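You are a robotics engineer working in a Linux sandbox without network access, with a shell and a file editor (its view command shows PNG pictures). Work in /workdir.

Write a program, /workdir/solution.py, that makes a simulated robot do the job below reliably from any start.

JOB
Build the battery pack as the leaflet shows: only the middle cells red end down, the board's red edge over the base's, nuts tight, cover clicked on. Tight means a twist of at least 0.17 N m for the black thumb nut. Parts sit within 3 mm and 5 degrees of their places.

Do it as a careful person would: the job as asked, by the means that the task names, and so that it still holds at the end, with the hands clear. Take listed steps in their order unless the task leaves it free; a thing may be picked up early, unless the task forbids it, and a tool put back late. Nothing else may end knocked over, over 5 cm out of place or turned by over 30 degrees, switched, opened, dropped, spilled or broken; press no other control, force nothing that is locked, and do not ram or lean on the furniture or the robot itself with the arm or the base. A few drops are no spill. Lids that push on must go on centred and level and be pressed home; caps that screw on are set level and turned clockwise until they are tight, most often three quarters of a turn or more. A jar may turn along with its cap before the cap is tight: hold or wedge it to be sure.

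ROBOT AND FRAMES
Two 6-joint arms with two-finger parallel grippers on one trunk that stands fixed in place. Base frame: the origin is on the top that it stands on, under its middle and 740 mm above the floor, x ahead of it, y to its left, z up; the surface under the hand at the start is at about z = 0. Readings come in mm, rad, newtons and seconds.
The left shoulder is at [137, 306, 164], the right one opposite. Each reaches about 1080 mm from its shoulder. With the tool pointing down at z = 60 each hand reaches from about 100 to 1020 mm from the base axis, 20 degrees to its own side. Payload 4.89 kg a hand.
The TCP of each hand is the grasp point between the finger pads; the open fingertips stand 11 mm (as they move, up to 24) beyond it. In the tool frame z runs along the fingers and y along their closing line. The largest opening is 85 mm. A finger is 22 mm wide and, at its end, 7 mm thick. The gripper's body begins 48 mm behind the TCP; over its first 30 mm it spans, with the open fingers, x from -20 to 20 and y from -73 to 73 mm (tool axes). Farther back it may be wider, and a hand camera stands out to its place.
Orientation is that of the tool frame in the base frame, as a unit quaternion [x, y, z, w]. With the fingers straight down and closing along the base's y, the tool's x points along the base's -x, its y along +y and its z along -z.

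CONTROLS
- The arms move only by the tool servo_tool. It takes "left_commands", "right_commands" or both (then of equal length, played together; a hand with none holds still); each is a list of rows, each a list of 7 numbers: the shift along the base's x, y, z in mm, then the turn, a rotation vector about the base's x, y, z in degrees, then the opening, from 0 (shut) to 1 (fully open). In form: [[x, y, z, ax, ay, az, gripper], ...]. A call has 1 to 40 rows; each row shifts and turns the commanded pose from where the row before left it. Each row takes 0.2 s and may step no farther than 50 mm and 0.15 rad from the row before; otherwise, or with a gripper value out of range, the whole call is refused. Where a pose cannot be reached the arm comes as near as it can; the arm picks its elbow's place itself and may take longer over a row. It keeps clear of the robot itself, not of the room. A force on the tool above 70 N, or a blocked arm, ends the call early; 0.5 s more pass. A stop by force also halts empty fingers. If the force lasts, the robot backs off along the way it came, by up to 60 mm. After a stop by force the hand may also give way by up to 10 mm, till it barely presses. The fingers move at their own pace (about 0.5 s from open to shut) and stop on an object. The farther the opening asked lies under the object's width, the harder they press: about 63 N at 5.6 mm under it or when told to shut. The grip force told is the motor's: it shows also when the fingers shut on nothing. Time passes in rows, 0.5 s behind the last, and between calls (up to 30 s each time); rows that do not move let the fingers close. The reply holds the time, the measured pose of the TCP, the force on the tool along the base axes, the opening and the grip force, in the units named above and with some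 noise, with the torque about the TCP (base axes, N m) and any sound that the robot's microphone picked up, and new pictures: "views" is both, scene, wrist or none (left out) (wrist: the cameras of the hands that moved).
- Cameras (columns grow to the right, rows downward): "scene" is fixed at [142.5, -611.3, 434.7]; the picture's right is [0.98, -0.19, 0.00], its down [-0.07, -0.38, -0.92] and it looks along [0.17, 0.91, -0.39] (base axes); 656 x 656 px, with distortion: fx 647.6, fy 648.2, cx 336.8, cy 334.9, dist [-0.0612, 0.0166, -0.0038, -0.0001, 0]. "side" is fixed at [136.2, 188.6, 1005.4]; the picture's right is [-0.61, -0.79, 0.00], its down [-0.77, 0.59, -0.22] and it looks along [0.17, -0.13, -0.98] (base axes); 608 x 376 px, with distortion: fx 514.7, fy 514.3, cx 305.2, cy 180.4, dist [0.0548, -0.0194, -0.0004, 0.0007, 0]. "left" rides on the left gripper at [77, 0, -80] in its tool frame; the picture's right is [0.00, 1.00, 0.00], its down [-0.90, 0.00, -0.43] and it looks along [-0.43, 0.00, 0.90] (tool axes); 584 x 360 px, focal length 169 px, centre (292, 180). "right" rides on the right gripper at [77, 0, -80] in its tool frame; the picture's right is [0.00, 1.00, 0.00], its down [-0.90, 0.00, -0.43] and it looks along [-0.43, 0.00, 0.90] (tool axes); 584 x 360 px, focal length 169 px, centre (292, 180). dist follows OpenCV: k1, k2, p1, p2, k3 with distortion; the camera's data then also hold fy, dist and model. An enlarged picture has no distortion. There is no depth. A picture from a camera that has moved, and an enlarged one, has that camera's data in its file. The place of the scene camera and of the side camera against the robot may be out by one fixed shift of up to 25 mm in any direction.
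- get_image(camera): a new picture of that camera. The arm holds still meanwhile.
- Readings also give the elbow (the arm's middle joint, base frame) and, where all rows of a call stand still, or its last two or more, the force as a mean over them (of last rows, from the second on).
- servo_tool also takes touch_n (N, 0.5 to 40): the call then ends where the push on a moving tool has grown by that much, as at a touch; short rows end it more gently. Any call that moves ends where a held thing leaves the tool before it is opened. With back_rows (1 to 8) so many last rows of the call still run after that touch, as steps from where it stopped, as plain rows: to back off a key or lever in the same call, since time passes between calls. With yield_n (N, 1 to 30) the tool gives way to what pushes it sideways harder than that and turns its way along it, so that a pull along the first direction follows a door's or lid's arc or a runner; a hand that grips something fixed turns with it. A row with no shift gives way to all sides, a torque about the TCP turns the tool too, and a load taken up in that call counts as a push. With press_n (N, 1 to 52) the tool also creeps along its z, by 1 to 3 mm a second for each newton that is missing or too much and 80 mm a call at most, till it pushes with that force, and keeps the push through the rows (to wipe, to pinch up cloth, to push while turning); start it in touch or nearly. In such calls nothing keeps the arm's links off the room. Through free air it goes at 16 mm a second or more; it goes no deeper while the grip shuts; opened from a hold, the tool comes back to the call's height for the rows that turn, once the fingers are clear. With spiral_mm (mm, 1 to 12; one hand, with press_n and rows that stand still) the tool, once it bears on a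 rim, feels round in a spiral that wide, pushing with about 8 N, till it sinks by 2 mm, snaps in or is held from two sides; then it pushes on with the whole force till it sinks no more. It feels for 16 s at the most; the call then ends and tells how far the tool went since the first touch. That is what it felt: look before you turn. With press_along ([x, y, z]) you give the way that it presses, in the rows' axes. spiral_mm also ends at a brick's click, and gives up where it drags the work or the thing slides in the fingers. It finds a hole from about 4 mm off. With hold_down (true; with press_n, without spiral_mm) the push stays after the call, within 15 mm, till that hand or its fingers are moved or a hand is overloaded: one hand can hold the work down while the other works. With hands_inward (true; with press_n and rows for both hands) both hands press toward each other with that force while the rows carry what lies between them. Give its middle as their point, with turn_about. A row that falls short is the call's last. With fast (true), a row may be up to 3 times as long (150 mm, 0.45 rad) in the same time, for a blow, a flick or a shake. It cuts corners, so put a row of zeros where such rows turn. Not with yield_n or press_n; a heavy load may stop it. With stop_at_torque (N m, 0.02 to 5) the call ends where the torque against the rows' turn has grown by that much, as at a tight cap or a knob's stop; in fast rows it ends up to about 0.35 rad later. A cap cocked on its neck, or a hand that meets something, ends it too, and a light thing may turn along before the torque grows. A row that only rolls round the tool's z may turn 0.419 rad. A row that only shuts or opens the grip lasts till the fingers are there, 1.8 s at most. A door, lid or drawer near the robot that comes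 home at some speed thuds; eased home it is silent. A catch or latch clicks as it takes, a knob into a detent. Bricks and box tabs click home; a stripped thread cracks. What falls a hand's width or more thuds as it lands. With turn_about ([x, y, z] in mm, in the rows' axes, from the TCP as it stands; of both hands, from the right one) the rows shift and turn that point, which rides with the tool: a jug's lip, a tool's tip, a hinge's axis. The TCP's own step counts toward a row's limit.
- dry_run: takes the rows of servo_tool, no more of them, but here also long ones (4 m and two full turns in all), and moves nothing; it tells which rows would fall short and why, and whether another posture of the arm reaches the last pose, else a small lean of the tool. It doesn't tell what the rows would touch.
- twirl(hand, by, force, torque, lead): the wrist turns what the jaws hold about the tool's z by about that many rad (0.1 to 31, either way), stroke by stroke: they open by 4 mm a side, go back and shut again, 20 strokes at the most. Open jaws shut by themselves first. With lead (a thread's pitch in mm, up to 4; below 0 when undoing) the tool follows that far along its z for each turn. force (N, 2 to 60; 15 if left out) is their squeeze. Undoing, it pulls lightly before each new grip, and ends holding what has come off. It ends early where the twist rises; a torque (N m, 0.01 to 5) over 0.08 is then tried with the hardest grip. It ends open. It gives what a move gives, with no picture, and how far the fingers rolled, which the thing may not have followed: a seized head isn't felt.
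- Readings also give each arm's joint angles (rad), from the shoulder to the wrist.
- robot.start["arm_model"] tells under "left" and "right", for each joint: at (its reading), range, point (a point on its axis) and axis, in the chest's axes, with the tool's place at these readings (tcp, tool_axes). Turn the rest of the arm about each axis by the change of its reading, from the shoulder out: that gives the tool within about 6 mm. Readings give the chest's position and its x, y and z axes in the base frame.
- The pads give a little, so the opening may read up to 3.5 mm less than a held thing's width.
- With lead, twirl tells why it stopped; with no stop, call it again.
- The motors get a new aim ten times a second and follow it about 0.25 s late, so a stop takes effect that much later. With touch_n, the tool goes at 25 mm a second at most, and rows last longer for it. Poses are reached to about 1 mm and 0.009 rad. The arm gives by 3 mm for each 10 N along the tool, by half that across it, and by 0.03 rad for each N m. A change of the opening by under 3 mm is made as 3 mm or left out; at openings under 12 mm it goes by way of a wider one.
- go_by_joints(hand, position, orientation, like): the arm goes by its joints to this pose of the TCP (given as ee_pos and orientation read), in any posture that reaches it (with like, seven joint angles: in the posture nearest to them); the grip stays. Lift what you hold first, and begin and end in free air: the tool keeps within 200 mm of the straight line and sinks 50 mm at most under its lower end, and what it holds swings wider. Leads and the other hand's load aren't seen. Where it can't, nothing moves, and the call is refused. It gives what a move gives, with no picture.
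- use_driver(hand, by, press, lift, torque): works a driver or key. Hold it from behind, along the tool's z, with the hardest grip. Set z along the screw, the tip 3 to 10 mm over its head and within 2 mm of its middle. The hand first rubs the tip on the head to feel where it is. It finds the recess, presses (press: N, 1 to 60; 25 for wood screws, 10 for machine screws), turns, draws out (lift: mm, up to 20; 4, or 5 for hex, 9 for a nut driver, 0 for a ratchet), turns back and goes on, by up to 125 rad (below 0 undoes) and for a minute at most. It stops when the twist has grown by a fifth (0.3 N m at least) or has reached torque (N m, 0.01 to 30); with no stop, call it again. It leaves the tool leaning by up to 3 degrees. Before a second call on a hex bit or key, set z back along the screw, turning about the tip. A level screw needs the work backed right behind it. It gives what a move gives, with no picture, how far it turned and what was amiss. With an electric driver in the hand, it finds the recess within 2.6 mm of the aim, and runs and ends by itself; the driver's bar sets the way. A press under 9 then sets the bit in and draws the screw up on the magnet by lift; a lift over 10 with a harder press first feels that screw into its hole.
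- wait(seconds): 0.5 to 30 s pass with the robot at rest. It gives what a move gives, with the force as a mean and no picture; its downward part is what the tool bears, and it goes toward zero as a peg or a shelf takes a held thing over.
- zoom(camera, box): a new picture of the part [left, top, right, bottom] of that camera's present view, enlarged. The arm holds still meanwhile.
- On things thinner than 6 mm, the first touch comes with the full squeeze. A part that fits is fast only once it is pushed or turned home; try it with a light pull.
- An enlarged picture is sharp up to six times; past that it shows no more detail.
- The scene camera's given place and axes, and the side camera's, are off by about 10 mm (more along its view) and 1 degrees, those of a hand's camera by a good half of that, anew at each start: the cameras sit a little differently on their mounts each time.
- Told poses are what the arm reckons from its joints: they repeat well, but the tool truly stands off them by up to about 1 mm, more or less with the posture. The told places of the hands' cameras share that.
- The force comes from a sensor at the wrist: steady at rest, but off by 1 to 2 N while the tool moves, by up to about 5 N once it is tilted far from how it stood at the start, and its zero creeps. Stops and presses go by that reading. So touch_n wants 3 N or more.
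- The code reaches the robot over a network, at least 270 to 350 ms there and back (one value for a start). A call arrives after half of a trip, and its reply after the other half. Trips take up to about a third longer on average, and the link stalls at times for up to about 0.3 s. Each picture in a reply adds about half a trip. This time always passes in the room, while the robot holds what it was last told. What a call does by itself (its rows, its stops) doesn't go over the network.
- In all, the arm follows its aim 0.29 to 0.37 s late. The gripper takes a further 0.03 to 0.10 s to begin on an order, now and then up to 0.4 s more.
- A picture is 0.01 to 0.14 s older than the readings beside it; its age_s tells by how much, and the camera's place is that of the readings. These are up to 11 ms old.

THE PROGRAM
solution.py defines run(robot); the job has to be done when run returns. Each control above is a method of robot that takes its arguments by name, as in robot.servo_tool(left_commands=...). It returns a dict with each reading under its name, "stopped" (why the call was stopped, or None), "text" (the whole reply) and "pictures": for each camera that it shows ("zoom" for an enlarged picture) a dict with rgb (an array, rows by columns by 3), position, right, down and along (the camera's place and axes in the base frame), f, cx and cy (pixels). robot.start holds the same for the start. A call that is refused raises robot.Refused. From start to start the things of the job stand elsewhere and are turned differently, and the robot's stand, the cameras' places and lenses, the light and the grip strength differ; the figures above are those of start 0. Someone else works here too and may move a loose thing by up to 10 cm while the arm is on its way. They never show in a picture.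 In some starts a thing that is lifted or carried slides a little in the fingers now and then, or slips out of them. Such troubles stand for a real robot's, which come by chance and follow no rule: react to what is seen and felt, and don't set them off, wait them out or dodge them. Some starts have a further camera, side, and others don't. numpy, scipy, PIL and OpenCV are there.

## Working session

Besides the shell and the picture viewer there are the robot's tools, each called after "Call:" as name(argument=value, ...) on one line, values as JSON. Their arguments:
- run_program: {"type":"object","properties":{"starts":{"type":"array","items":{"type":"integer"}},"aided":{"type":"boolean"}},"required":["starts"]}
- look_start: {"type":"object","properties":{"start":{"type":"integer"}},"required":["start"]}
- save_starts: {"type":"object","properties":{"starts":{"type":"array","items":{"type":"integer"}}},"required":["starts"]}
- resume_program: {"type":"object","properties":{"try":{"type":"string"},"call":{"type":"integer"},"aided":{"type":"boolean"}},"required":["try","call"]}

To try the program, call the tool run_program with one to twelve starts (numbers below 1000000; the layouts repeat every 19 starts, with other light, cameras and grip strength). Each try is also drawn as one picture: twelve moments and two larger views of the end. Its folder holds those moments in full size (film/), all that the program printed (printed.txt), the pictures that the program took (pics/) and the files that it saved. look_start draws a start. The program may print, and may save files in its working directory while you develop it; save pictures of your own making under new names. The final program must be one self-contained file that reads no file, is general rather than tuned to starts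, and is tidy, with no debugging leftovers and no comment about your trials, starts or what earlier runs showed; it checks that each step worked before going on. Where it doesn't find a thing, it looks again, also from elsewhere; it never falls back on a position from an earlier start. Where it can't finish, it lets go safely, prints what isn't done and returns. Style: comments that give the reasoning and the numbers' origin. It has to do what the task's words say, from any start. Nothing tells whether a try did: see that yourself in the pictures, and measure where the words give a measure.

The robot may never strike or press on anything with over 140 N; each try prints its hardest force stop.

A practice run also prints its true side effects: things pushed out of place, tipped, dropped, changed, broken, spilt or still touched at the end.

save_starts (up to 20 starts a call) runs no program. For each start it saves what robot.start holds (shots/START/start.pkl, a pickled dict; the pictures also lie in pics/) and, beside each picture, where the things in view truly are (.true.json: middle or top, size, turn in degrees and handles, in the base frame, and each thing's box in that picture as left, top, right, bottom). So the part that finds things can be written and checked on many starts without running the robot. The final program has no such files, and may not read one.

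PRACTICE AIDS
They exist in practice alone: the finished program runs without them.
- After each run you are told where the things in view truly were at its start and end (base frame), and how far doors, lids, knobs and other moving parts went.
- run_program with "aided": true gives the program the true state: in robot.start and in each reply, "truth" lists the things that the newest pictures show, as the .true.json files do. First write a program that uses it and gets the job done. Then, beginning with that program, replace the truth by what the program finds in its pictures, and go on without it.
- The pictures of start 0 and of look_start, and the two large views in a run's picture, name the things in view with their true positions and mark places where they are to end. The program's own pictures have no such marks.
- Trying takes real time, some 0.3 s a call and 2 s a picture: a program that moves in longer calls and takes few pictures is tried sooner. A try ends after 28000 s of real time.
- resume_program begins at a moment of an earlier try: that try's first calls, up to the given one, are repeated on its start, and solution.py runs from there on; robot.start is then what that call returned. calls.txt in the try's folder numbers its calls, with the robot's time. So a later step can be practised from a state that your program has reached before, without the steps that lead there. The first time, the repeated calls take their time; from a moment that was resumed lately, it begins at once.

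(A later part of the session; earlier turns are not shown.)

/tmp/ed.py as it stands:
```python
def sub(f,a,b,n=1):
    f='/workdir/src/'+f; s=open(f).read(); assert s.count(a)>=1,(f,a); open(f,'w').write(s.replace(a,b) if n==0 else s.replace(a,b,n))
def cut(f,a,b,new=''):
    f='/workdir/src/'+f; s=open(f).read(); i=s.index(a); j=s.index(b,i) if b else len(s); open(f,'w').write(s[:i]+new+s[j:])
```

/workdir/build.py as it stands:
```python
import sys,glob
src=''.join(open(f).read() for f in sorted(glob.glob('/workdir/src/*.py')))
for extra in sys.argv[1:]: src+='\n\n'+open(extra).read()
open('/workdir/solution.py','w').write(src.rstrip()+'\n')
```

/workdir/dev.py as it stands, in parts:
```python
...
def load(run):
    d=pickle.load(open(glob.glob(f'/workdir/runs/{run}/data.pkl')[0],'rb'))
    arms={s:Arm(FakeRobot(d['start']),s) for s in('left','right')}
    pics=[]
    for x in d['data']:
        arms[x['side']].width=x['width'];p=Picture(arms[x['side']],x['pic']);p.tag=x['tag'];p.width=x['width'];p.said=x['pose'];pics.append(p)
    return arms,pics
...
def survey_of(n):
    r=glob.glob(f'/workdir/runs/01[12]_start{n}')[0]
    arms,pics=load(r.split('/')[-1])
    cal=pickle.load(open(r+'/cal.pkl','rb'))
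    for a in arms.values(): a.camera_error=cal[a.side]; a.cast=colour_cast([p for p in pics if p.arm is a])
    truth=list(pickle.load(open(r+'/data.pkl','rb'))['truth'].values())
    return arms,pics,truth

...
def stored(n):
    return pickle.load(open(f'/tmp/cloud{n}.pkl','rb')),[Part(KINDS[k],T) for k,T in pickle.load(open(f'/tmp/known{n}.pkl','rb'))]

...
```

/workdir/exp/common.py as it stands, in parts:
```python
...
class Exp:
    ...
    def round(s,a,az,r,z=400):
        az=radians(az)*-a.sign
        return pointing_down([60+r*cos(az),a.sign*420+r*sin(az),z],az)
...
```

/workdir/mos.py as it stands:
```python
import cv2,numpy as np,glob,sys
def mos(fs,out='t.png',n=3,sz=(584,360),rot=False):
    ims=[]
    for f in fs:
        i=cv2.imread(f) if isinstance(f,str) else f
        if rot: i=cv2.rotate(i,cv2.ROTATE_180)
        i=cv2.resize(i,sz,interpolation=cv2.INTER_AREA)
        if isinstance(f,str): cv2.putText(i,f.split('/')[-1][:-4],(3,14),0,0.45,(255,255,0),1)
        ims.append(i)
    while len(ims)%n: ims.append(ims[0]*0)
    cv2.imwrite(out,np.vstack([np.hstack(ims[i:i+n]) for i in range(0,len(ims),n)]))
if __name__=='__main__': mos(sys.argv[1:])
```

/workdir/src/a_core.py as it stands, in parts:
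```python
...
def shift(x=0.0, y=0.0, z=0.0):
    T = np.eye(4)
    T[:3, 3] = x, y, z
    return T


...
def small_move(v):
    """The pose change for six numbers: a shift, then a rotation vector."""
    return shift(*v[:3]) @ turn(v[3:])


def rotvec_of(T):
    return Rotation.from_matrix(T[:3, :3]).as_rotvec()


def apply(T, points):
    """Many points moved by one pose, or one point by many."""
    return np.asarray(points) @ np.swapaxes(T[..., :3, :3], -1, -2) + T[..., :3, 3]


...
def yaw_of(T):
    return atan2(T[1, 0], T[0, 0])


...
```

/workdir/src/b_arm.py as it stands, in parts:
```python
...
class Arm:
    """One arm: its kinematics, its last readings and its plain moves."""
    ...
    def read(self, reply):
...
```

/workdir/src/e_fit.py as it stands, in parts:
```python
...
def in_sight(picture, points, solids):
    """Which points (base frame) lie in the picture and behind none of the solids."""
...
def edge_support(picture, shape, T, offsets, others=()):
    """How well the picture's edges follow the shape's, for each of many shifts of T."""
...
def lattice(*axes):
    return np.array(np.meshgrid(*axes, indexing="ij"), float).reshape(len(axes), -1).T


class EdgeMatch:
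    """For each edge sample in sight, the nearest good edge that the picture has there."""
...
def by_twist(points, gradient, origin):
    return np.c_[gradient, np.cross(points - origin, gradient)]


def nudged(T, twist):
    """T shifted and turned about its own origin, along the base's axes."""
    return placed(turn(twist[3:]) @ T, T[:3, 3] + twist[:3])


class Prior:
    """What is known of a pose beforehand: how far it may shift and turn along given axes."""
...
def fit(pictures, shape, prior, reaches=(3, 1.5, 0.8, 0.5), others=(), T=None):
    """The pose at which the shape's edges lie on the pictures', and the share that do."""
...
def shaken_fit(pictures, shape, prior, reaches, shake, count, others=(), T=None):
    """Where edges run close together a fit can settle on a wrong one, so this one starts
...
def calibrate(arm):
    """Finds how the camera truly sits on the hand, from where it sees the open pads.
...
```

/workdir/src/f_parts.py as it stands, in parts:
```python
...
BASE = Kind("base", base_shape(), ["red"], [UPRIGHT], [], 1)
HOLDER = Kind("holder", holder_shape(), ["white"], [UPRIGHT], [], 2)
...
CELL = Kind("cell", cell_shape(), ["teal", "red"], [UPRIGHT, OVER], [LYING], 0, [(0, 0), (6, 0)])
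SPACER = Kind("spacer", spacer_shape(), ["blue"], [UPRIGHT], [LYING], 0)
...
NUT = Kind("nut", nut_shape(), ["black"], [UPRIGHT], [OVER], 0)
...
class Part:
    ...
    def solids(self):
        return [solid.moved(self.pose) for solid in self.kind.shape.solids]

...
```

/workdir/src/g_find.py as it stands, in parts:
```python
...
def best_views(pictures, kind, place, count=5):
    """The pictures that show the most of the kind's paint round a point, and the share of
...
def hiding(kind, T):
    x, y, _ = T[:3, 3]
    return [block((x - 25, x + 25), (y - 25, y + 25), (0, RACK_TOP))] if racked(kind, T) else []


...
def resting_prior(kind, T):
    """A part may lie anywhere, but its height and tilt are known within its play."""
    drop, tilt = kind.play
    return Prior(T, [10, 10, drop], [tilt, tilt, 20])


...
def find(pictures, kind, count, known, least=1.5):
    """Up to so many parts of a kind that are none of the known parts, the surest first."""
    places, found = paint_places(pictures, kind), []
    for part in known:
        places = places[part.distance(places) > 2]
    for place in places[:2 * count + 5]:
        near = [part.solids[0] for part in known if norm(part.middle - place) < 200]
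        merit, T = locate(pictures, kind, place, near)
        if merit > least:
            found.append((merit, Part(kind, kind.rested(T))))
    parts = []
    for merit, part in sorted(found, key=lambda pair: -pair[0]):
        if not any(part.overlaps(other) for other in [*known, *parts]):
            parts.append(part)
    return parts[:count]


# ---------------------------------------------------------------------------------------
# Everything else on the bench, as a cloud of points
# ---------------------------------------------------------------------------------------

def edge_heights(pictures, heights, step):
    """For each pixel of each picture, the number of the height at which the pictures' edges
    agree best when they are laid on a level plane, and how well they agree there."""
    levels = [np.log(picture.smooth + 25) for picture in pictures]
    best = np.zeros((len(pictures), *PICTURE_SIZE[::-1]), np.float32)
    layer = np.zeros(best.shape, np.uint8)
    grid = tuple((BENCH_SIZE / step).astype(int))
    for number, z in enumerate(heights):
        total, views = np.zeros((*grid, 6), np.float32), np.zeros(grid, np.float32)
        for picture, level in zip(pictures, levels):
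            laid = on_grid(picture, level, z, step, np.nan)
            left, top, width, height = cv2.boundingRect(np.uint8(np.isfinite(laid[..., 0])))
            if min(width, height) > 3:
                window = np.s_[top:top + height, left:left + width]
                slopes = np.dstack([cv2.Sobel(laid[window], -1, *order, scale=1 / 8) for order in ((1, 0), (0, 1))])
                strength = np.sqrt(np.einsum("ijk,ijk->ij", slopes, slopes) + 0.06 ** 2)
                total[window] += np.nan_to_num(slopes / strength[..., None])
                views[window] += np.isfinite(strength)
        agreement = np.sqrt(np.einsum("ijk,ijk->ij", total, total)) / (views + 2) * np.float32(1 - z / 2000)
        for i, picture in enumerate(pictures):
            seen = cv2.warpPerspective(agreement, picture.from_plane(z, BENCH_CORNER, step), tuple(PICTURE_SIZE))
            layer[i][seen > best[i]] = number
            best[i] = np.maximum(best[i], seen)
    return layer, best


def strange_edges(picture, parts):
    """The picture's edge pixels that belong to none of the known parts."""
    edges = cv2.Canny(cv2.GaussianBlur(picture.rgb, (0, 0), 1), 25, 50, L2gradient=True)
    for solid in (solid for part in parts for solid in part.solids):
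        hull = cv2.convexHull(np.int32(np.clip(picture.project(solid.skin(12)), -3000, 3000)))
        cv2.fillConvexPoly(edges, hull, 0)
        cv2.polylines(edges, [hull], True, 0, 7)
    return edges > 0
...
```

View /tmp/v.png

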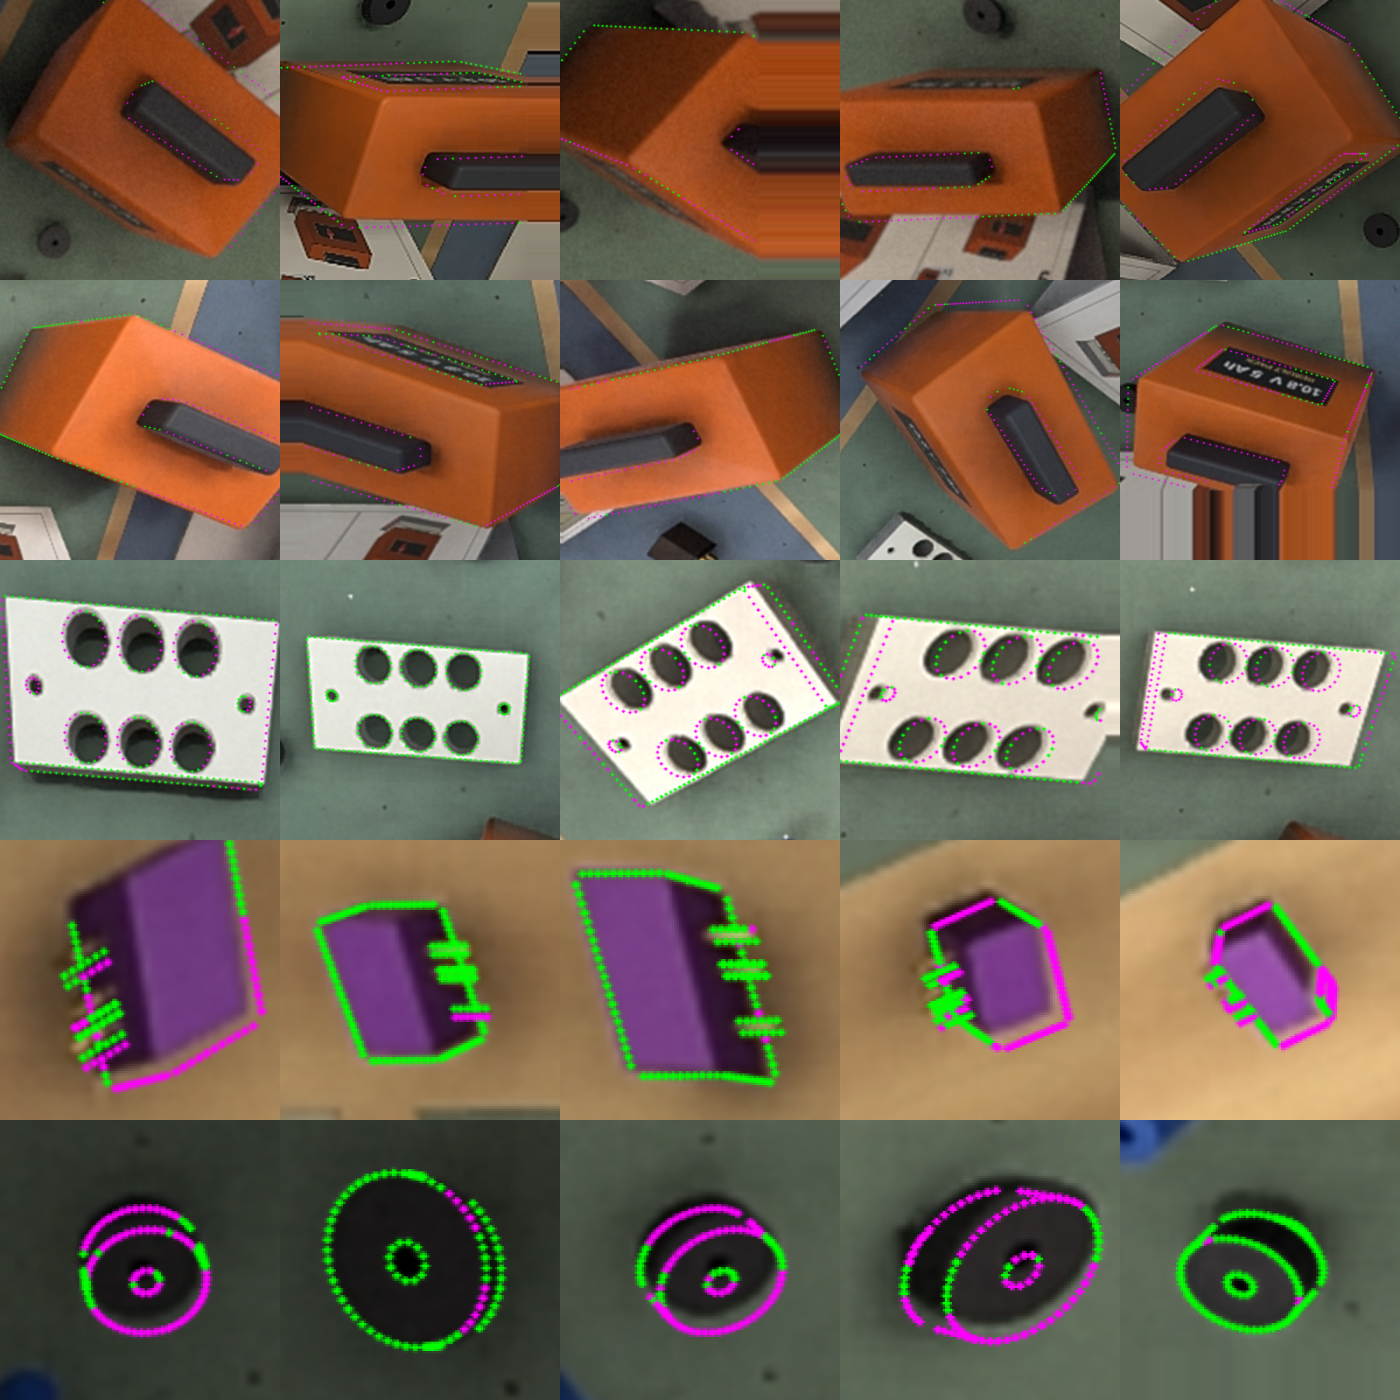

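```bash
cd /workdir; grep -n "cal.pkl" -r exp /tmp/*.py | head; python - <<'EOF'
import pickle
d=pickle.load(open('/workdir/runs/011_start22/data.pkl','rb')); print(d.keys(), [(x['side'],x['tag']) for x in d['data']][:12], len(d['data']))
EOF
```

```text
exp/collect.py:18:    e.save();pickle.dump(cal,open('cal.pkl','wb'))
dict_keys(['data', 'start', 'truth']) [('left', 'survey'), ('left', 'survey'), ('left', 'survey'), ('left', 'survey'), ('left', 'survey'), ('left', 'survey'), ('left', 'survey'), ('left', 'survey'), ('left', 'survey'), ('right', 'survey'), ('right', 'survey'), ('right', 'survey')] 31
```

```bash
cd /workdir && export OMP_NUM_THREADS=1
cat > /tmp/a.py <<'EOF'
exec(open('/tmp/ed.py').read())
sub('g_find.py','''    return parts[:count]

''','''    return parts[:count]


def reconcile(pictures, parts, arms):
    """Refines the parts' poses and the cameras' seats together, till all pictures agree.

    The pads fix where a camera sees the fingertips, but hardly how it is swung about them."""
    priors = [resting_prior(part.kind, part.pose) for part in parts]
    seats = {arm: Prior(np.eye(4), [0.05] * 3, [0.2] * 3) for arm in arms}
    swung = {arm: np.eye(4) for arm in arms}
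    for reach in (3, 2, 1.5, 1, 0.7):
        size = 6 * (len(parts) + len(arms))
        rows, misses = [], []

        def add(miss, *blocks):
            rows.append(np.zeros((len(miss), size)))
            misses.append(miss)
            for number, slopes in blocks:
                rows[-1][:, 6 * number:6 * number + 6] = slopes
        for number, (part, prior) in enumerate(zip(parts, priors)):
            add(prior.miss(part.pose), (number, prior.matrix))
            others = [other.solids[0] for other in parts if other is not part and norm(other.middle - part.middle) < 200]
            for picture in best_views(pictures, part.kind, apply(part.pose, part.kind.blot), 12)[0]:
                match = EdgeMatch(picture, part.kind.shape, part.pose, reach, others + hiding(part.kind, part.pose))
                miss, points, gradient = match.misses(part.pose)
                # The arm's own errors are common to a picture's edges, so more of them add little.
                weights = match.weights(miss, reach) * 5 / np.sqrt(len(miss) + 25)
                gradient, tool = gradient * weights[:, None], picture.tool
                by_camera = -by_twist(points, gradient, tool[:3, 3]) @ np.kron(np.eye(2), tool[:3, :3])
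                add(miss * weights, (number, by_twist(points, gradient, part.pose[:3, 3])),
                    (len(parts) + arms.index(picture.arm), by_camera))
        for number, arm in enumerate(arms, len(parts)):
            add(seats[arm].miss(swung[arm]), (number, seats[arm].matrix))
        rows = np.vstack(rows)
        twists = -np.linalg.solve(rows.T @ rows, rows.T @ np.concatenate(misses)).reshape(-1, 6)
        for part, twist in zip(parts, twists):
            part.pose = nudged(part.pose, twist)
        for arm, twist in zip(arms, twists[len(parts):]):
            swung[arm] = small_move(twist) @ swung[arm]
            arm.camera_error = inv(arm.told_mount) @ small_move(twist) @ arm.told_mount @ arm.camera_error
    return swung

''')
EOF
python /tmp/a.py; cat > /tmp/ba.py <<'EOF'
import os,time
exec(open('dev.py').read())
def shares(pics,parts):
    return np.mean([fit(best_views(pics,p.kind,apply(p.pose,p.kind.blot))[0],p.kind.shape,resting_prior(p.kind,p.pose),(1,.5),hiding(p.kind,p.pose))[1] for p in parts])
def err(parts,truth):
    c=np.array([t['centre'] for t in truth if any(k in t['name'] for k in('teal cell','spacer','holder','nut'))])
    d=np.array([(c[norm(c-p.middle,axis=1).argmin()]-p.middle) for p in parts if p.kind in(CELL,SPACER,HOLDER,NUT)])
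    d=d[norm(d,axis=1)<8]; return np.sqrt((d**2).mean(0))
for n in map(int,os.environ['L'].split()):
    arms,pics,truth=survey_of(n); cl,known=stored(n)
    s0=shares(pics,known); e0=err(known,truth); t0=time.time()
    sw=reconcile(pics,known,list(arms.values())); t=time.time()-t0
    print(n,'share %.2f>%.2f'%(s0,shares(pics,known)),e0,err(known,truth),*[np.r_[T[:3,3],np.degrees(rotvec_of(T))] for T in sw.values()],round(t),flush=True)
EOF
(L="19 20 21 22 23 24 25 26 27 28" python - < /tmp/ba.py > /tmp/o1 &  L="29 30 31 32 33 34 35 36 37" python - < /tmp/ba.py > /tmp/o2; wait); cat /tmp/o1 /tmp/o2
```

```text
19 share 0.89>0.90 [0.51 0.66 0.65] [0.4  0.61 0.55] [0.   0.01 0.01 0.01 0.03 0.07] [ 0.05 -0.03 -0.   -0.   -0.01  0.02] 2
20 share 0.82>0.83 [0.38 0.59 0.52] [0.41 0.55 0.49] [0.01 0.   0.04 0.02 0.   0.06] [-0.02 -0.   -0.03 -0.    0.01  0.02] 2
21 share 0.86>0.87 [0.35 0.78 0.66] [0.34 0.82 0.72] [-0.01  0.03 -0.01  0.02  0.02  0.04] [-0.02 -0.04  0.01  0.01  0.01  0.01] 2
22 share 0.86>0.86 [0.99 1.39 0.43] [0.92 1.35 0.45] [ 0.   -0.01 -0.   -0.01  0.08 -0.18] [-0.01  0.01  0.   -0.   -0.   -0.01] 2
23 share 0.92>0.92 [0.4  0.69 0.52] [0.41 0.6  0.5 ] [ 0.03  0.03 -0.03  0.02  0.02 -0.  ] [ 0.    0.    0.03  0.01  0.   -0.  ] 2
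24 share 0.87>0.87 [0.32 0.43 0.34] [0.31 0.36 0.44] [ 0.   -0.01  0.03 -0.01  0.01  0.04] [ 0.02 -0.01 -0.04  0.01  0.01  0.07] 2
25 share 0.87>0.88 [0.57 0.59 0.6 ] [0.53 0.55 0.65] [ 0.01  0.01 -0.04  0.04  0.01 -0.01] [-0.05 -0.01  0.03 -0.01  0.01 -0.03] 2
26 share 0.88>0.88 [0.44 0.95 0.65] [0.5  0.92 0.53] [-0.   -0.01  0.   -0.02  0.02  0.05] [ 0.06 -0.02  0.   -0.01 -0.02  0.01] 2
27 share 0.90>0.90 [0.33 0.27 0.48] [0.32 0.21 0.35] [ 0.02  0.01  0.02 -0.02  0.01 -0.04] [ 0.01  0.02 -0.01  0.01 -0.    0.  ] 2
28 share 0.83>0.85 [0.46 0.46 0.45] [0.6  0.45 0.58] [ 0.   -0.01  0.03  0.01  0.02  0.11] [ 0.01 -0.02 -0.02 -0.01  0.01  0.01] 2
29 share 0.82>0.85 [0.64 0.49 0.42] [0.57 0.42 0.46] [ 0.01  0.   -0.02  0.   -0.02 -0.05] [-0.02 -0.    0.04 -0.01 -0.09 -0.02] 2
30 share 0.87>0.88 [0.3  0.54 0.38] [0.29 0.47 0.44] [ 0.02 -0.   -0.02 -0.02  0.01 -0.02] [ 0.01 -0.07  0.02  0.04 -0.01 -0.02] 2
31 share 0.87>0.89 [0.56 0.5  0.41] [0.46 0.52 0.48] [ 0.01 -0.    0.03  0.02 -0.    0.05] [ 0.02  0.01 -0.02  0.03 -0.01  0.1 ] 2
32 share 0.84>0.90 [0.43 0.82 0.61] [0.31 1.12 0.47] [ 0.01  0.02 -0.1  -0.05 -0.06  0.01] [-0.01  0.04  0.13 -0.13 -0.08 -0.04] 3
33 share 0.88>0.90 [0.8  0.59 0.42] [0.75 0.46 0.47] [ 0.01 -0.01  0.02  0.01  0.13  0.06] [ 0.    0.02 -0.02 -0.04  0.04 -0.03] 2
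34 share 0.90>0.90 [0.35 0.53 0.39] [0.26 0.3  0.41] [ 0.01 -0.02  0.03 -0.01  0.02 -0.01] [ 0.04  0.07 -0.03 -0.03  0.01 -0.04] 2
35 share 0.84>0.88 [0.67 0.76 0.59] [0.41 0.49 0.6 ] [ 0.01  0.01 -0.02 -0.02 -0.04  0.01] [ 0.03 -0.03  0.02 -0.01  0.02 -0.15] 2
36 share 0.74>0.80 [1.37 0.96 1.13] [0.82 0.61 0.88] [-0.   -0.03  0.    0.02 -0.05  0.28] [ 0.01 -0.01 -0.   -0.08 -0.11 -0.  ] 2
37 share 0.88>0.89 [0.4  0.64 0.49] [0.41 0.55 0.5 ] [ 0.01  0.02 -0.05 -0.01  0.03 -0.03] [-0.02 -0.02  0.06  0.04 -0.02 -0.01] 2
```

```bash
cd /workdir && export OMP_NUM_THREADS=1 && cat > /tmp/a.py <<'EOF'
exec(open('dev.py').read())
for n in (22,33,36):
    arms,pics,truth=survey_of(n); cl,known=stored(n)
    print(n,[(s,a.camera_error[:3,3],np.degrees(rotvec_of(a.camera_error))) for s,a in arms.items()])
    for part in known:
        if part.kind is HOLDER:
            c=np.array([t['centre'] for t in truth if 'holder' in t['name']]); c=c[norm(c-part.middle,axis=1).argmin()]
            for p in best_views(pics,HOLDER,part.middle,10)[0]:
                T,sh=shaken_fit([p],HOLDER.shape,Prior(part.pose,[10,10,.05],[.05,.05,5]),(4,2,1,.5),[3,3,0,0,0,.02],10)
                d=apply(T,HOLDER.middle)-c
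                print('  ',p.arm.side,p.tool[:2,3].round(),'yaw',round(np.degrees(yaw_of(p.tool))),'d',d[:2],'tool',(d@p.tool[:3,:3])[:2],'rel',apply(inv(p.tool),c).round(),'%.2f'%sh)
EOF
python - < /tmp/a.py
```

```text
22 [('left', array([ 5.32, -0.57,  9.31]), array([ 0.83, -0.68, -0.01])), ('right', array([-0.94,  0.95,  7.01]), array([-0.46, -0.17, -0.67]))]
   right [170. 239.] yaw -30 d [-0.94 -0.41] tool [-0.61  0.82] rel [-56.   6. 261.] 0.95
   right [170.  89.] yaw -30 d [-1.03 -0.4 ] tool [-0.69  0.86] rel [-131. -124.  261.] 0.96
   left [320. 209.] yaw 30 d [-0.67  0.11] tool [-0.52 -0.43] rel [-149. -146.  261.] 0.91
   right [171. 239.] yaw -180 d [-0.71 -0.42] tool [ 0.71 -0.42] rel [ 52.  22. 261.] 1.00
   right [170.  89.] yaw -180 d [-1.1  -0.46] tool [ 1.1  -0.46] rel [ 51. 173. 261.] 0.98
   left [320. 210.] yaw -180 d [-0.38  4.55] tool [0.38 4.55] rel [ 32. -54. 261.] 1.00
   left [450. 190.] yaw -180 d [-0.08  6.01] tool [0.08 6.01] rel [161. -34. 261.] 0.97
   right [170. -51.] yaw -30 d [-0.5   5.02] tool [-2.95 -4.09] rel [  -1. -239.  261.] 0.48
   right [ 310. -131.] yaw -180 d [-0.62  6.43] tool [0.61 6.43] rel [ 21. 286. 261.] 0.54
   right [311.  39.] yaw -180 d [-1.06 -0.27] tool [ 1.05 -0.27] rel [ 22. 117. 261.] 0.92
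   right [310.  39.] yaw -30 d [-0.62  5.44] tool [-3.26 -4.4 ] rel [-76. -90. 262.] 0.46
   left [320. 209.] yaw 30 d [-2.14  3.97] tool [ 0.12 -4.51] rel [-54.  30. 261.] 0.51
   right [ 310. -131.] yaw -30 d [-1.1   0.56] tool [-1.23  0.06] rel [-162. -237.  261.] 0.88
   right [170.  89.] yaw -30 d [-0.66  5.47] tool [-3.31 -4.41] rel [  70. -117.  261.] 0.44
   right [170. 239.] yaw -30 d [-0.42  5.28] tool [-3.01 -4.36] rel [144.  13. 260.] 0.45
33 [('left', array([ 4.2 , -1.03,  3.31]), array([ 0.42, -0.03,  0.23])), ('right', array([-0.37, -1.24,  6.69]), array([ 0.61, -0.22, -0.46]))]
   right [310.  39.] yaw -180 d [-0.27 -0.77] tool [ 0.27 -0.77] rel [166.  50. 260.] 1.00
   right [170.  89.] yaw -30 d [-0.4  -0.45] tool [-0.12  0.59] rel [-22.  14. 261.] 0.96
   right [170. 239.] yaw -30 d [-0.64 -0.26] tool [-0.42  0.54] rel [ 53. 144. 260.] 0.98
   right [ 310. -131.] yaw -180 d [-0.18 -1.04] tool [ 0.18 -1.04] rel [167. 220. 260.] 1.00
   right [170. 239.] yaw -180 d [-0.23 -0.74] tool [ 0.24 -0.74] rel [  27. -150.  261.] 0.97
   right [ 170. -200.] yaw -180 d [-0.27 -1.15] tool [ 0.27 -1.15] rel [ 26. 290. 260.] 0.98
   right [170. -51.] yaw -30 d [-0.85 -0.45] tool [-0.51  0.81] rel [ -93. -108.  260.] 0.99
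   left [321. 210.] yaw -180 d [ 0.21 -0.45] tool [-0.21 -0.45] rel [ 178. -121.  261.] 0.97
   right [170. -51.] yaw -180 d [-0.07 -1.23] tool [ 0.08 -1.23] rel [ 27. 140. 260.] 0.98
   right [ 170. -200.] yaw -30 d [-0.9   0.05] tool [-0.8  0.4] rel [-168. -238.  261.] 0.98
   left [320. 211.] yaw 30 d [-0.81  0.24] tool [-0.59 -0.61] rel [-70.  63. 261.] 0.91
   left [321. 380.] yaw 30 d [-1.5  -0.99] tool [-1.79  0.11] rel [-155.  210.  261.] 0.75
   left [450. 190.] yaw -180 d [0.25 0.35] tool [-0.25  0.35] rel [160. -69. 261.] 0.97
   left [450. 330.] yaw -180 d [-0.    0.12] tool [0.   0.12] rel [ 160. -209.  261.] 0.91
   left [321. 210.] yaw -180 d [0.24 0.17] tool [-0.24  0.17] rel [ 31. -89. 261.] 0.86
   right [ 310. -130.] yaw -30 d [-0.44  0.98] tool [-0.87 -0.63] rel [-143. -206.  261.] 0.95
   right [310.  39.] yaw -30 d [-0.87  0.38] tool [-0.94  0.1 ] rel [-58. -60. 261.] 0.97
   right [170. 239.] yaw -30 d [-0.7   0.35] tool [-0.78  0.05] rel [164.  42. 260.] 0.98
   left [320. 380.] yaw -180 d [0.38 0.38] tool [-0.38  0.38] rel [  30. -259.  260.] 0.88
   right [450.  49.] yaw -180 d [-0.4   0.08] tool [0.4  0.08] rel [159.  72. 261.] 0.98
36 [('left', array([-7.84,  3.11,  9.73]), array([ 0.03, -0.24,  0.48])), ('right', array([ 0.1 , -2.87, -5.06]), array([0.03, 0.3 , 0.69]))]
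   left [320. 380.] yaw 30 d [1.88 0.62] tool [1.94 0.4 ] rel [-40. 120. 260.] 0.98
   left [449. 330.] yaw -180 d [ 1.13 -0.1 ] tool [-1.13 -0.1 ] rel [105. -73. 261.] 1.00
   left [449. 190.] yaw -180 d [ 0.49 -0.36] tool [-0.49 -0.36] rel [104.  68. 261.] 1.00
   left [450. 330.] yaw 30 d [1.95 0.22] tool [1.8  0.78] rel [-128.   12.  260.] 0.96
   left [320. 209.] yaw 30 d [1.46 0.14] tool [1.33 0.61] rel [ 45. -28. 260.] 1.00
   left [450. 461.] yaw -180 d [1.85 0.15] tool [-1.85  0.14] rel [ 106. -203.  261.] 0.99
   left [319. 380.] yaw -180 d [1.53 0.52] tool [-1.53  0.51] rel [ -24. -123.  261.] 0.88
   right [ 310. -130.] yaw -30 d [1.09 1.07] tool [ 0.41 -1.47] rel [-163. -352.  262.] 1.00
   left [450. 190.] yaw 30 d [ 1.   -0.12] tool [0.8 0.6] rel [ -58. -110.  260.] 0.99
   right [310.  40.] yaw -30 d [1.3  0.43] tool [ 0.91 -1.02] rel [ -78. -205.  261.] 0.99
   left [320. 209.] yaw 30 d [ 1.19 -0.87] tool [0.59 1.35] rel [ -80. -130.  260.] 0.89
   left [320. 210.] yaw -180 d [ 0.21 -0.58] tool [-0.21 -0.58] rel [134.  74. 261.] 1.00
   left [320. 380.] yaw 30 d [ 1.88 -0.05] tool [1.6  0.99] rel [-165.   18.  260.] 0.84
   right [170. 240.] yaw -30 d [ 1.65 -0.19] tool [ 1.52 -0.65] rel [ -9. -45. 261.] 1.00
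   right [309.  40.] yaw 180 d [-1.12 -0.92] tool [ 1.12 -0.92] rel [124. 243. 261.] 0.98
   right [170. -50.] yaw -30 d [1.28 0.09] tool [ 1.07 -0.71] rel [-153. -296.  261.] 0.99
   left [319. 380.] yaw -180 d [ 1.02 -0.33] tool [-1.02 -0.33] rel [134. -96. 260.] 0.94
   right [170.  89.] yaw -30 d [ 1.36 -0.04] tool [ 1.2  -0.64] rel [ -83. -175.  261.] 1.00
   right [170. 240.] yaw 180 d [-0.88 -0.91] tool [ 0.88 -0.91] rel [-16.  44. 261.] 0.91
   right [169. -50.] yaw 180 d [-1.34 -1.25] tool [ 1.34 -1.25] rel [-16. 334. 261.] 0.98
```

```bash
cd /workdir && export OMP_NUM_THREADS=1 && cat exp/collect.py | head -40; cat > /tmp/a.py <<'EOF'
exec(open('dev.py').read())
n=22
arms,pics,truth=survey_of(n); cl,known=stored(n)
C=np.array([t['centre'] for t in truth])
for p in pics[:9]:
    out=[]
    for part in known:
        if part.kind in (HOLDER,NUT,SPACER,BASE) and in_sight(p,part.skin,()).mean()>.9:
            c=C[norm(C-part.middle,axis=1).argmin()]; T0=shift(*(c-part.middle)*[1,1,0])@part.pose
            off=lattice(np.arange(-9,9.1,.7),np.arange(-9,9.1,.7),[0]); T=shift(*off[edge_support(p,part.kind.shape,T0,off).argmax()])@T0
            T,sh=fit([p],part.kind.shape,Prior(T,[10,10,.05],[.05,.05,5]),(2,1,.5))
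            d=apply(T,part.kind.middle)-c
            if sh>.7: out.append(f'{part.kind.name[:3]}{apply(inv(p.tool),c)[:2].round()}{(d@p.tool[:3,:3])[:2].round(1)}')
    print(p.arm.side,p.tool[:2,3].round(),round(np.degrees(yaw_of(p.tool))),*out)
EOF
python - < /tmp/a.py; cat runs/011_start22/printed.txt | head
```

```text
def run(robot):
    e=Exp(robot);L,R=e.arms['left'],e.arms['right'];cal={}
    def park(a):
        for q6 in(a.q[5],0):
            q=np.radians([50,0,25,25,90,0]);q[5]=np.clip(q6,-2.8,2.8);q[4]=radians(90)
            T=a.forward(q)[0]
            if e.go(a,placed(a.aim,[*a.aim[:2,3],max(330,a.aim[2,3])]),placed(a.aim,[330,a.sign*200,420]),T): return print('parked',T[:3,3].round(),T[:3,2].round(2),a.q)
    for a in(L,R): print(a.side,calibrate(a),a.camera_error[:3,3]);cal[a.side]=a.camera_error
    def survey(a,loop):
        e.go(a,placed(a.aim,[330,a.sign*200,420]))
        for yaw,pts in((0,loop),(radians(150)*-a.sign,loop[::-1])):
            for x,y in pts:
                if e.go(a,pointing_down([x,y,270],yaw)): e.shot(a,'survey',[110,0,475,225])
    park(R)
    survey(L,[(450,460),(450,330),(450,190),(320,210),(320,380)])
    park(L)
    survey(R,[(450,50),(450,-100),(450,-250),(450,-380),(310,-290),(310,-130),(310,40),(170,240),(170,90),(170,-50),(170,-200)])
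    e.save();pickle.dump(cal,open('cal.pkl','wb'))
left [450. 460.] -180
left [450. 329.] 180 hol[ 162. -174.][2.  5.3] nut[ 134. -268.][2.5 5.6]
left [450. 190.] -180 hol[161. -34.][0.1 6. ] nut[ 133. -128.][0.6 6. ] nut[ 24. -86.][1.2 5.2]
left [320. 210.] -180 hol[ 32. -54.][0.4 4.5] bas[ 104. -197.][1.6 6.3] spa[113. -23.][-1.2  6. ] spa[138. -96.][-0.3  6. ] nut[   4. -148.][1.1 4.8] nut[-105. -106.][2.2 3.8]
left [320. 379.] 180 hol[  31. -223.][3.3 3.9] spa[ 112. -192.][1.7 5. ] spa[ 137. -265.][2.7 4.8] nut[   3. -317.][4.  4.4]
left [320. 379.] 30 hol[-139.  178.][-5.1 -1.5] nut[-161.  273.][-4.9 -3. ]
left [320. 209.] 30 hol[-149. -146.][-0.5 -0.5] hol[-54.  30.][-3.1  0.1] spa[-109.  -37.][-1.3 -0.4] spa[-167.   14.][-1.5 -0.7] nut[-76. 126.][-3.2 -0.6] nut[ 39. 144.][-4.9  0.4]
left [450. 190.] 30 hol[-157.  -52.][-1.4 -0.8] nut[-180.   44.][-1.3 -1.1] nut[-64.  62.][-3.  -0.3]
left [450. 330.] 30 nut[-134.  183.][-4.2 -2.4]
left 0.8571428571428571 [ 2.38422748 -4.73434605  7.45882147]
right 0.8308270676691729 [0.56361628 1.2796667  7.66602371]
parked [ 128. -130.  702.] [ 0.  0. -1.] [ 0.874 -0.002  0.442  0.438  1.573 -0.094]
no ik left [450. 460. 270.]
parked [128. 130. 702.] [ 0.  0. -1.] [ 0.876  0.005  0.431  0.433  1.571 -2.735]
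```

```bash
cd /workdir && ls -la --time-style=full-iso runs/011_start22 runs/011_start22/pics | head -30; for n in 19 20 21 22 23; do head -2 runs/011_start$n/printed.txt; python -c "
import pickle,numpy as np
np.set_printoptions(precision=2,suppress=True)
print({k:v[:3,3] for k,v in pickle.load(open('runs/011_start$n/cal.pkl','rb')).items()})"; done; grep -h "calibrated" runs/0*/notes.txt; grep -n "def calibrate" -A22 runs/011_start22/solution.py
```

```text
runs/011_start22:
total 23728
drwxr-xr-x  2 agent agent     4096 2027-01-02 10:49:01.329348266 +0000 .
drwxr-xr-x 57 agent agent     4096 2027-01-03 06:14:48.368692173 +0000 ..
-rw-r--r--  1 agent agent      457 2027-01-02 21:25:26.468490971 +0000 cal.pkl
-rw-r--r--  1 agent agent     1936 1970-01-01 00:00:00.000000000 +0000 calls.txt
-rw-r--r--  1 agent agent 22818225 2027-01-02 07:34:59.886715374 +0000 data.pkl
-rw-r--r--  1 agent agent  1420226 1970-01-01 00:00:00.000000000 +0000 film.png
-rw-r--r--  1 agent agent      317 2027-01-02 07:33:59.826712841 +0000 printed.txt
-rw-r--r--  1 agent agent    33625 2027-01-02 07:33:21.846703032 +0000 solution.py
left 0.9962406015037594 [-0.79948989 -4.36604038  6.65764421]
right 0.9962406015037594 [ -1.5097365   -4.46932619 -14.46873921]
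{'left': array([-0.82, -4.72,  6.44]), 'right': array([ -1.77,  -4.24, -13.62])}
left 1.0 [ 1.42071903  4.66137275 10.11436127]
right 0.8120300751879699 [6.3549085  0.92614986 7.90910572]
{'left': array([ 1.2 ,  4.6 , 10.75]), 'right': array([7.12, 1.41, 7.24])}
left 1.0 [ 6.451434   -3.34148458 -1.26936284]
right 0.9924812030075187 [-1.20979939  2.06573748  4.51390604]
{'left': array([ 5.8 , -3.95, -1.04]), 'right': array([-0.95,  1.69,  4.08])}
left 0.8571428571428571 [ 2.38422748 -4.73434605  7.45882147]
right 0.8308270676691729 [0.56361628 1.2796667  7.66602371]
{'left': array([ 5.32, -0.57,  9.31]), 'right': array([-0.94,  0.95,  7.01])}
left 0.9924812030075187 [-0.25832733 -0.19882927 -0.51604593]
right 0.8195488721804511 [1.21577682 1.06367748 1.35024817]
{'left': array([-0.98, -0.07, -0.  ]), 'right': array([-0.07,  1.56,  0.33])}
3 0s calibrated right 1.00
6 0s calibrated left 0.99
664:def calibrate(arm):
665-    """Finds how the camera truly sits on the hand, from where it sees the open pads.
666-
667-    Its told place is off by some 6 mm and 0.6 degrees along each axis, far more than the
668-    parts' play. Returns the share of the pads' edges that were met."""
669-    pads, steps = open_pads(), np.arange(-24, 24.1, 1.5)
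670-    arm.camera_error = np.eye(4)
671-    wide = zoom(arm, [0, 0, *PICTURE_SIZE])
672-    wide.fingers = []
673-    offsets = lattice(steps, steps, steps)
674-    support = np.concatenate([edge_support(wide, pads, wide.tool, some) for some in np.array_split(offsets, 4)])
675-    T = shift(*offsets[support.argmax()]) @ wide.tool
676-    prior = Prior(wide.tool, [6] * 3, [0.6] * 3)
677-    T, _ = fit([wide], pads, prior, (1.5, 1), T=T)
678-    points = pads.edges[:, 0]
679-    close = [zoom_on(arm, apply(T, points[s * points[:, 1] > 0])) for s in (-1, 1)]
680-    for picture in close:
681-        picture.fingers, picture.told = [], wide.told      # the camera rides with the pads
682-    T, share = fit(close, pads, prior, (1, 0.5, 0.3, 0.3), T=T)
683-    arm.camera_error = inv(wide.told) @ wide.tool @ inv(T) @ wide.told
684-    return share
685-
686-ls: cannot access 'runs/011_start22/pics': No such file or directory
```

```bash
cd /workdir && cat > exp/calib.py <<'EOF'
import pickle
def run(robot):
    out = {}
    class Rec:
        start, Refused = robot.start, robot.Refused
        def zoom(s, **k):
            r = robot.zoom(**k); out.setdefault(k['camera'], []).append(r['pictures']['zoom']); return r
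    for side in ('left', 'right'):
        a = Arm(Rec(), side); share = calibrate(a); out[side + '_cal'] = a.camera_error
        print(side, round(share, 2), a.camera_error[:3, 3].round(2), np.degrees(rotvec_of(a.camera_error)).round(2))
    pickle.dump(out, open('calib.pkl', 'wb'))
EOF
python build.py exp/calib.py
```

```text
(no output)
```

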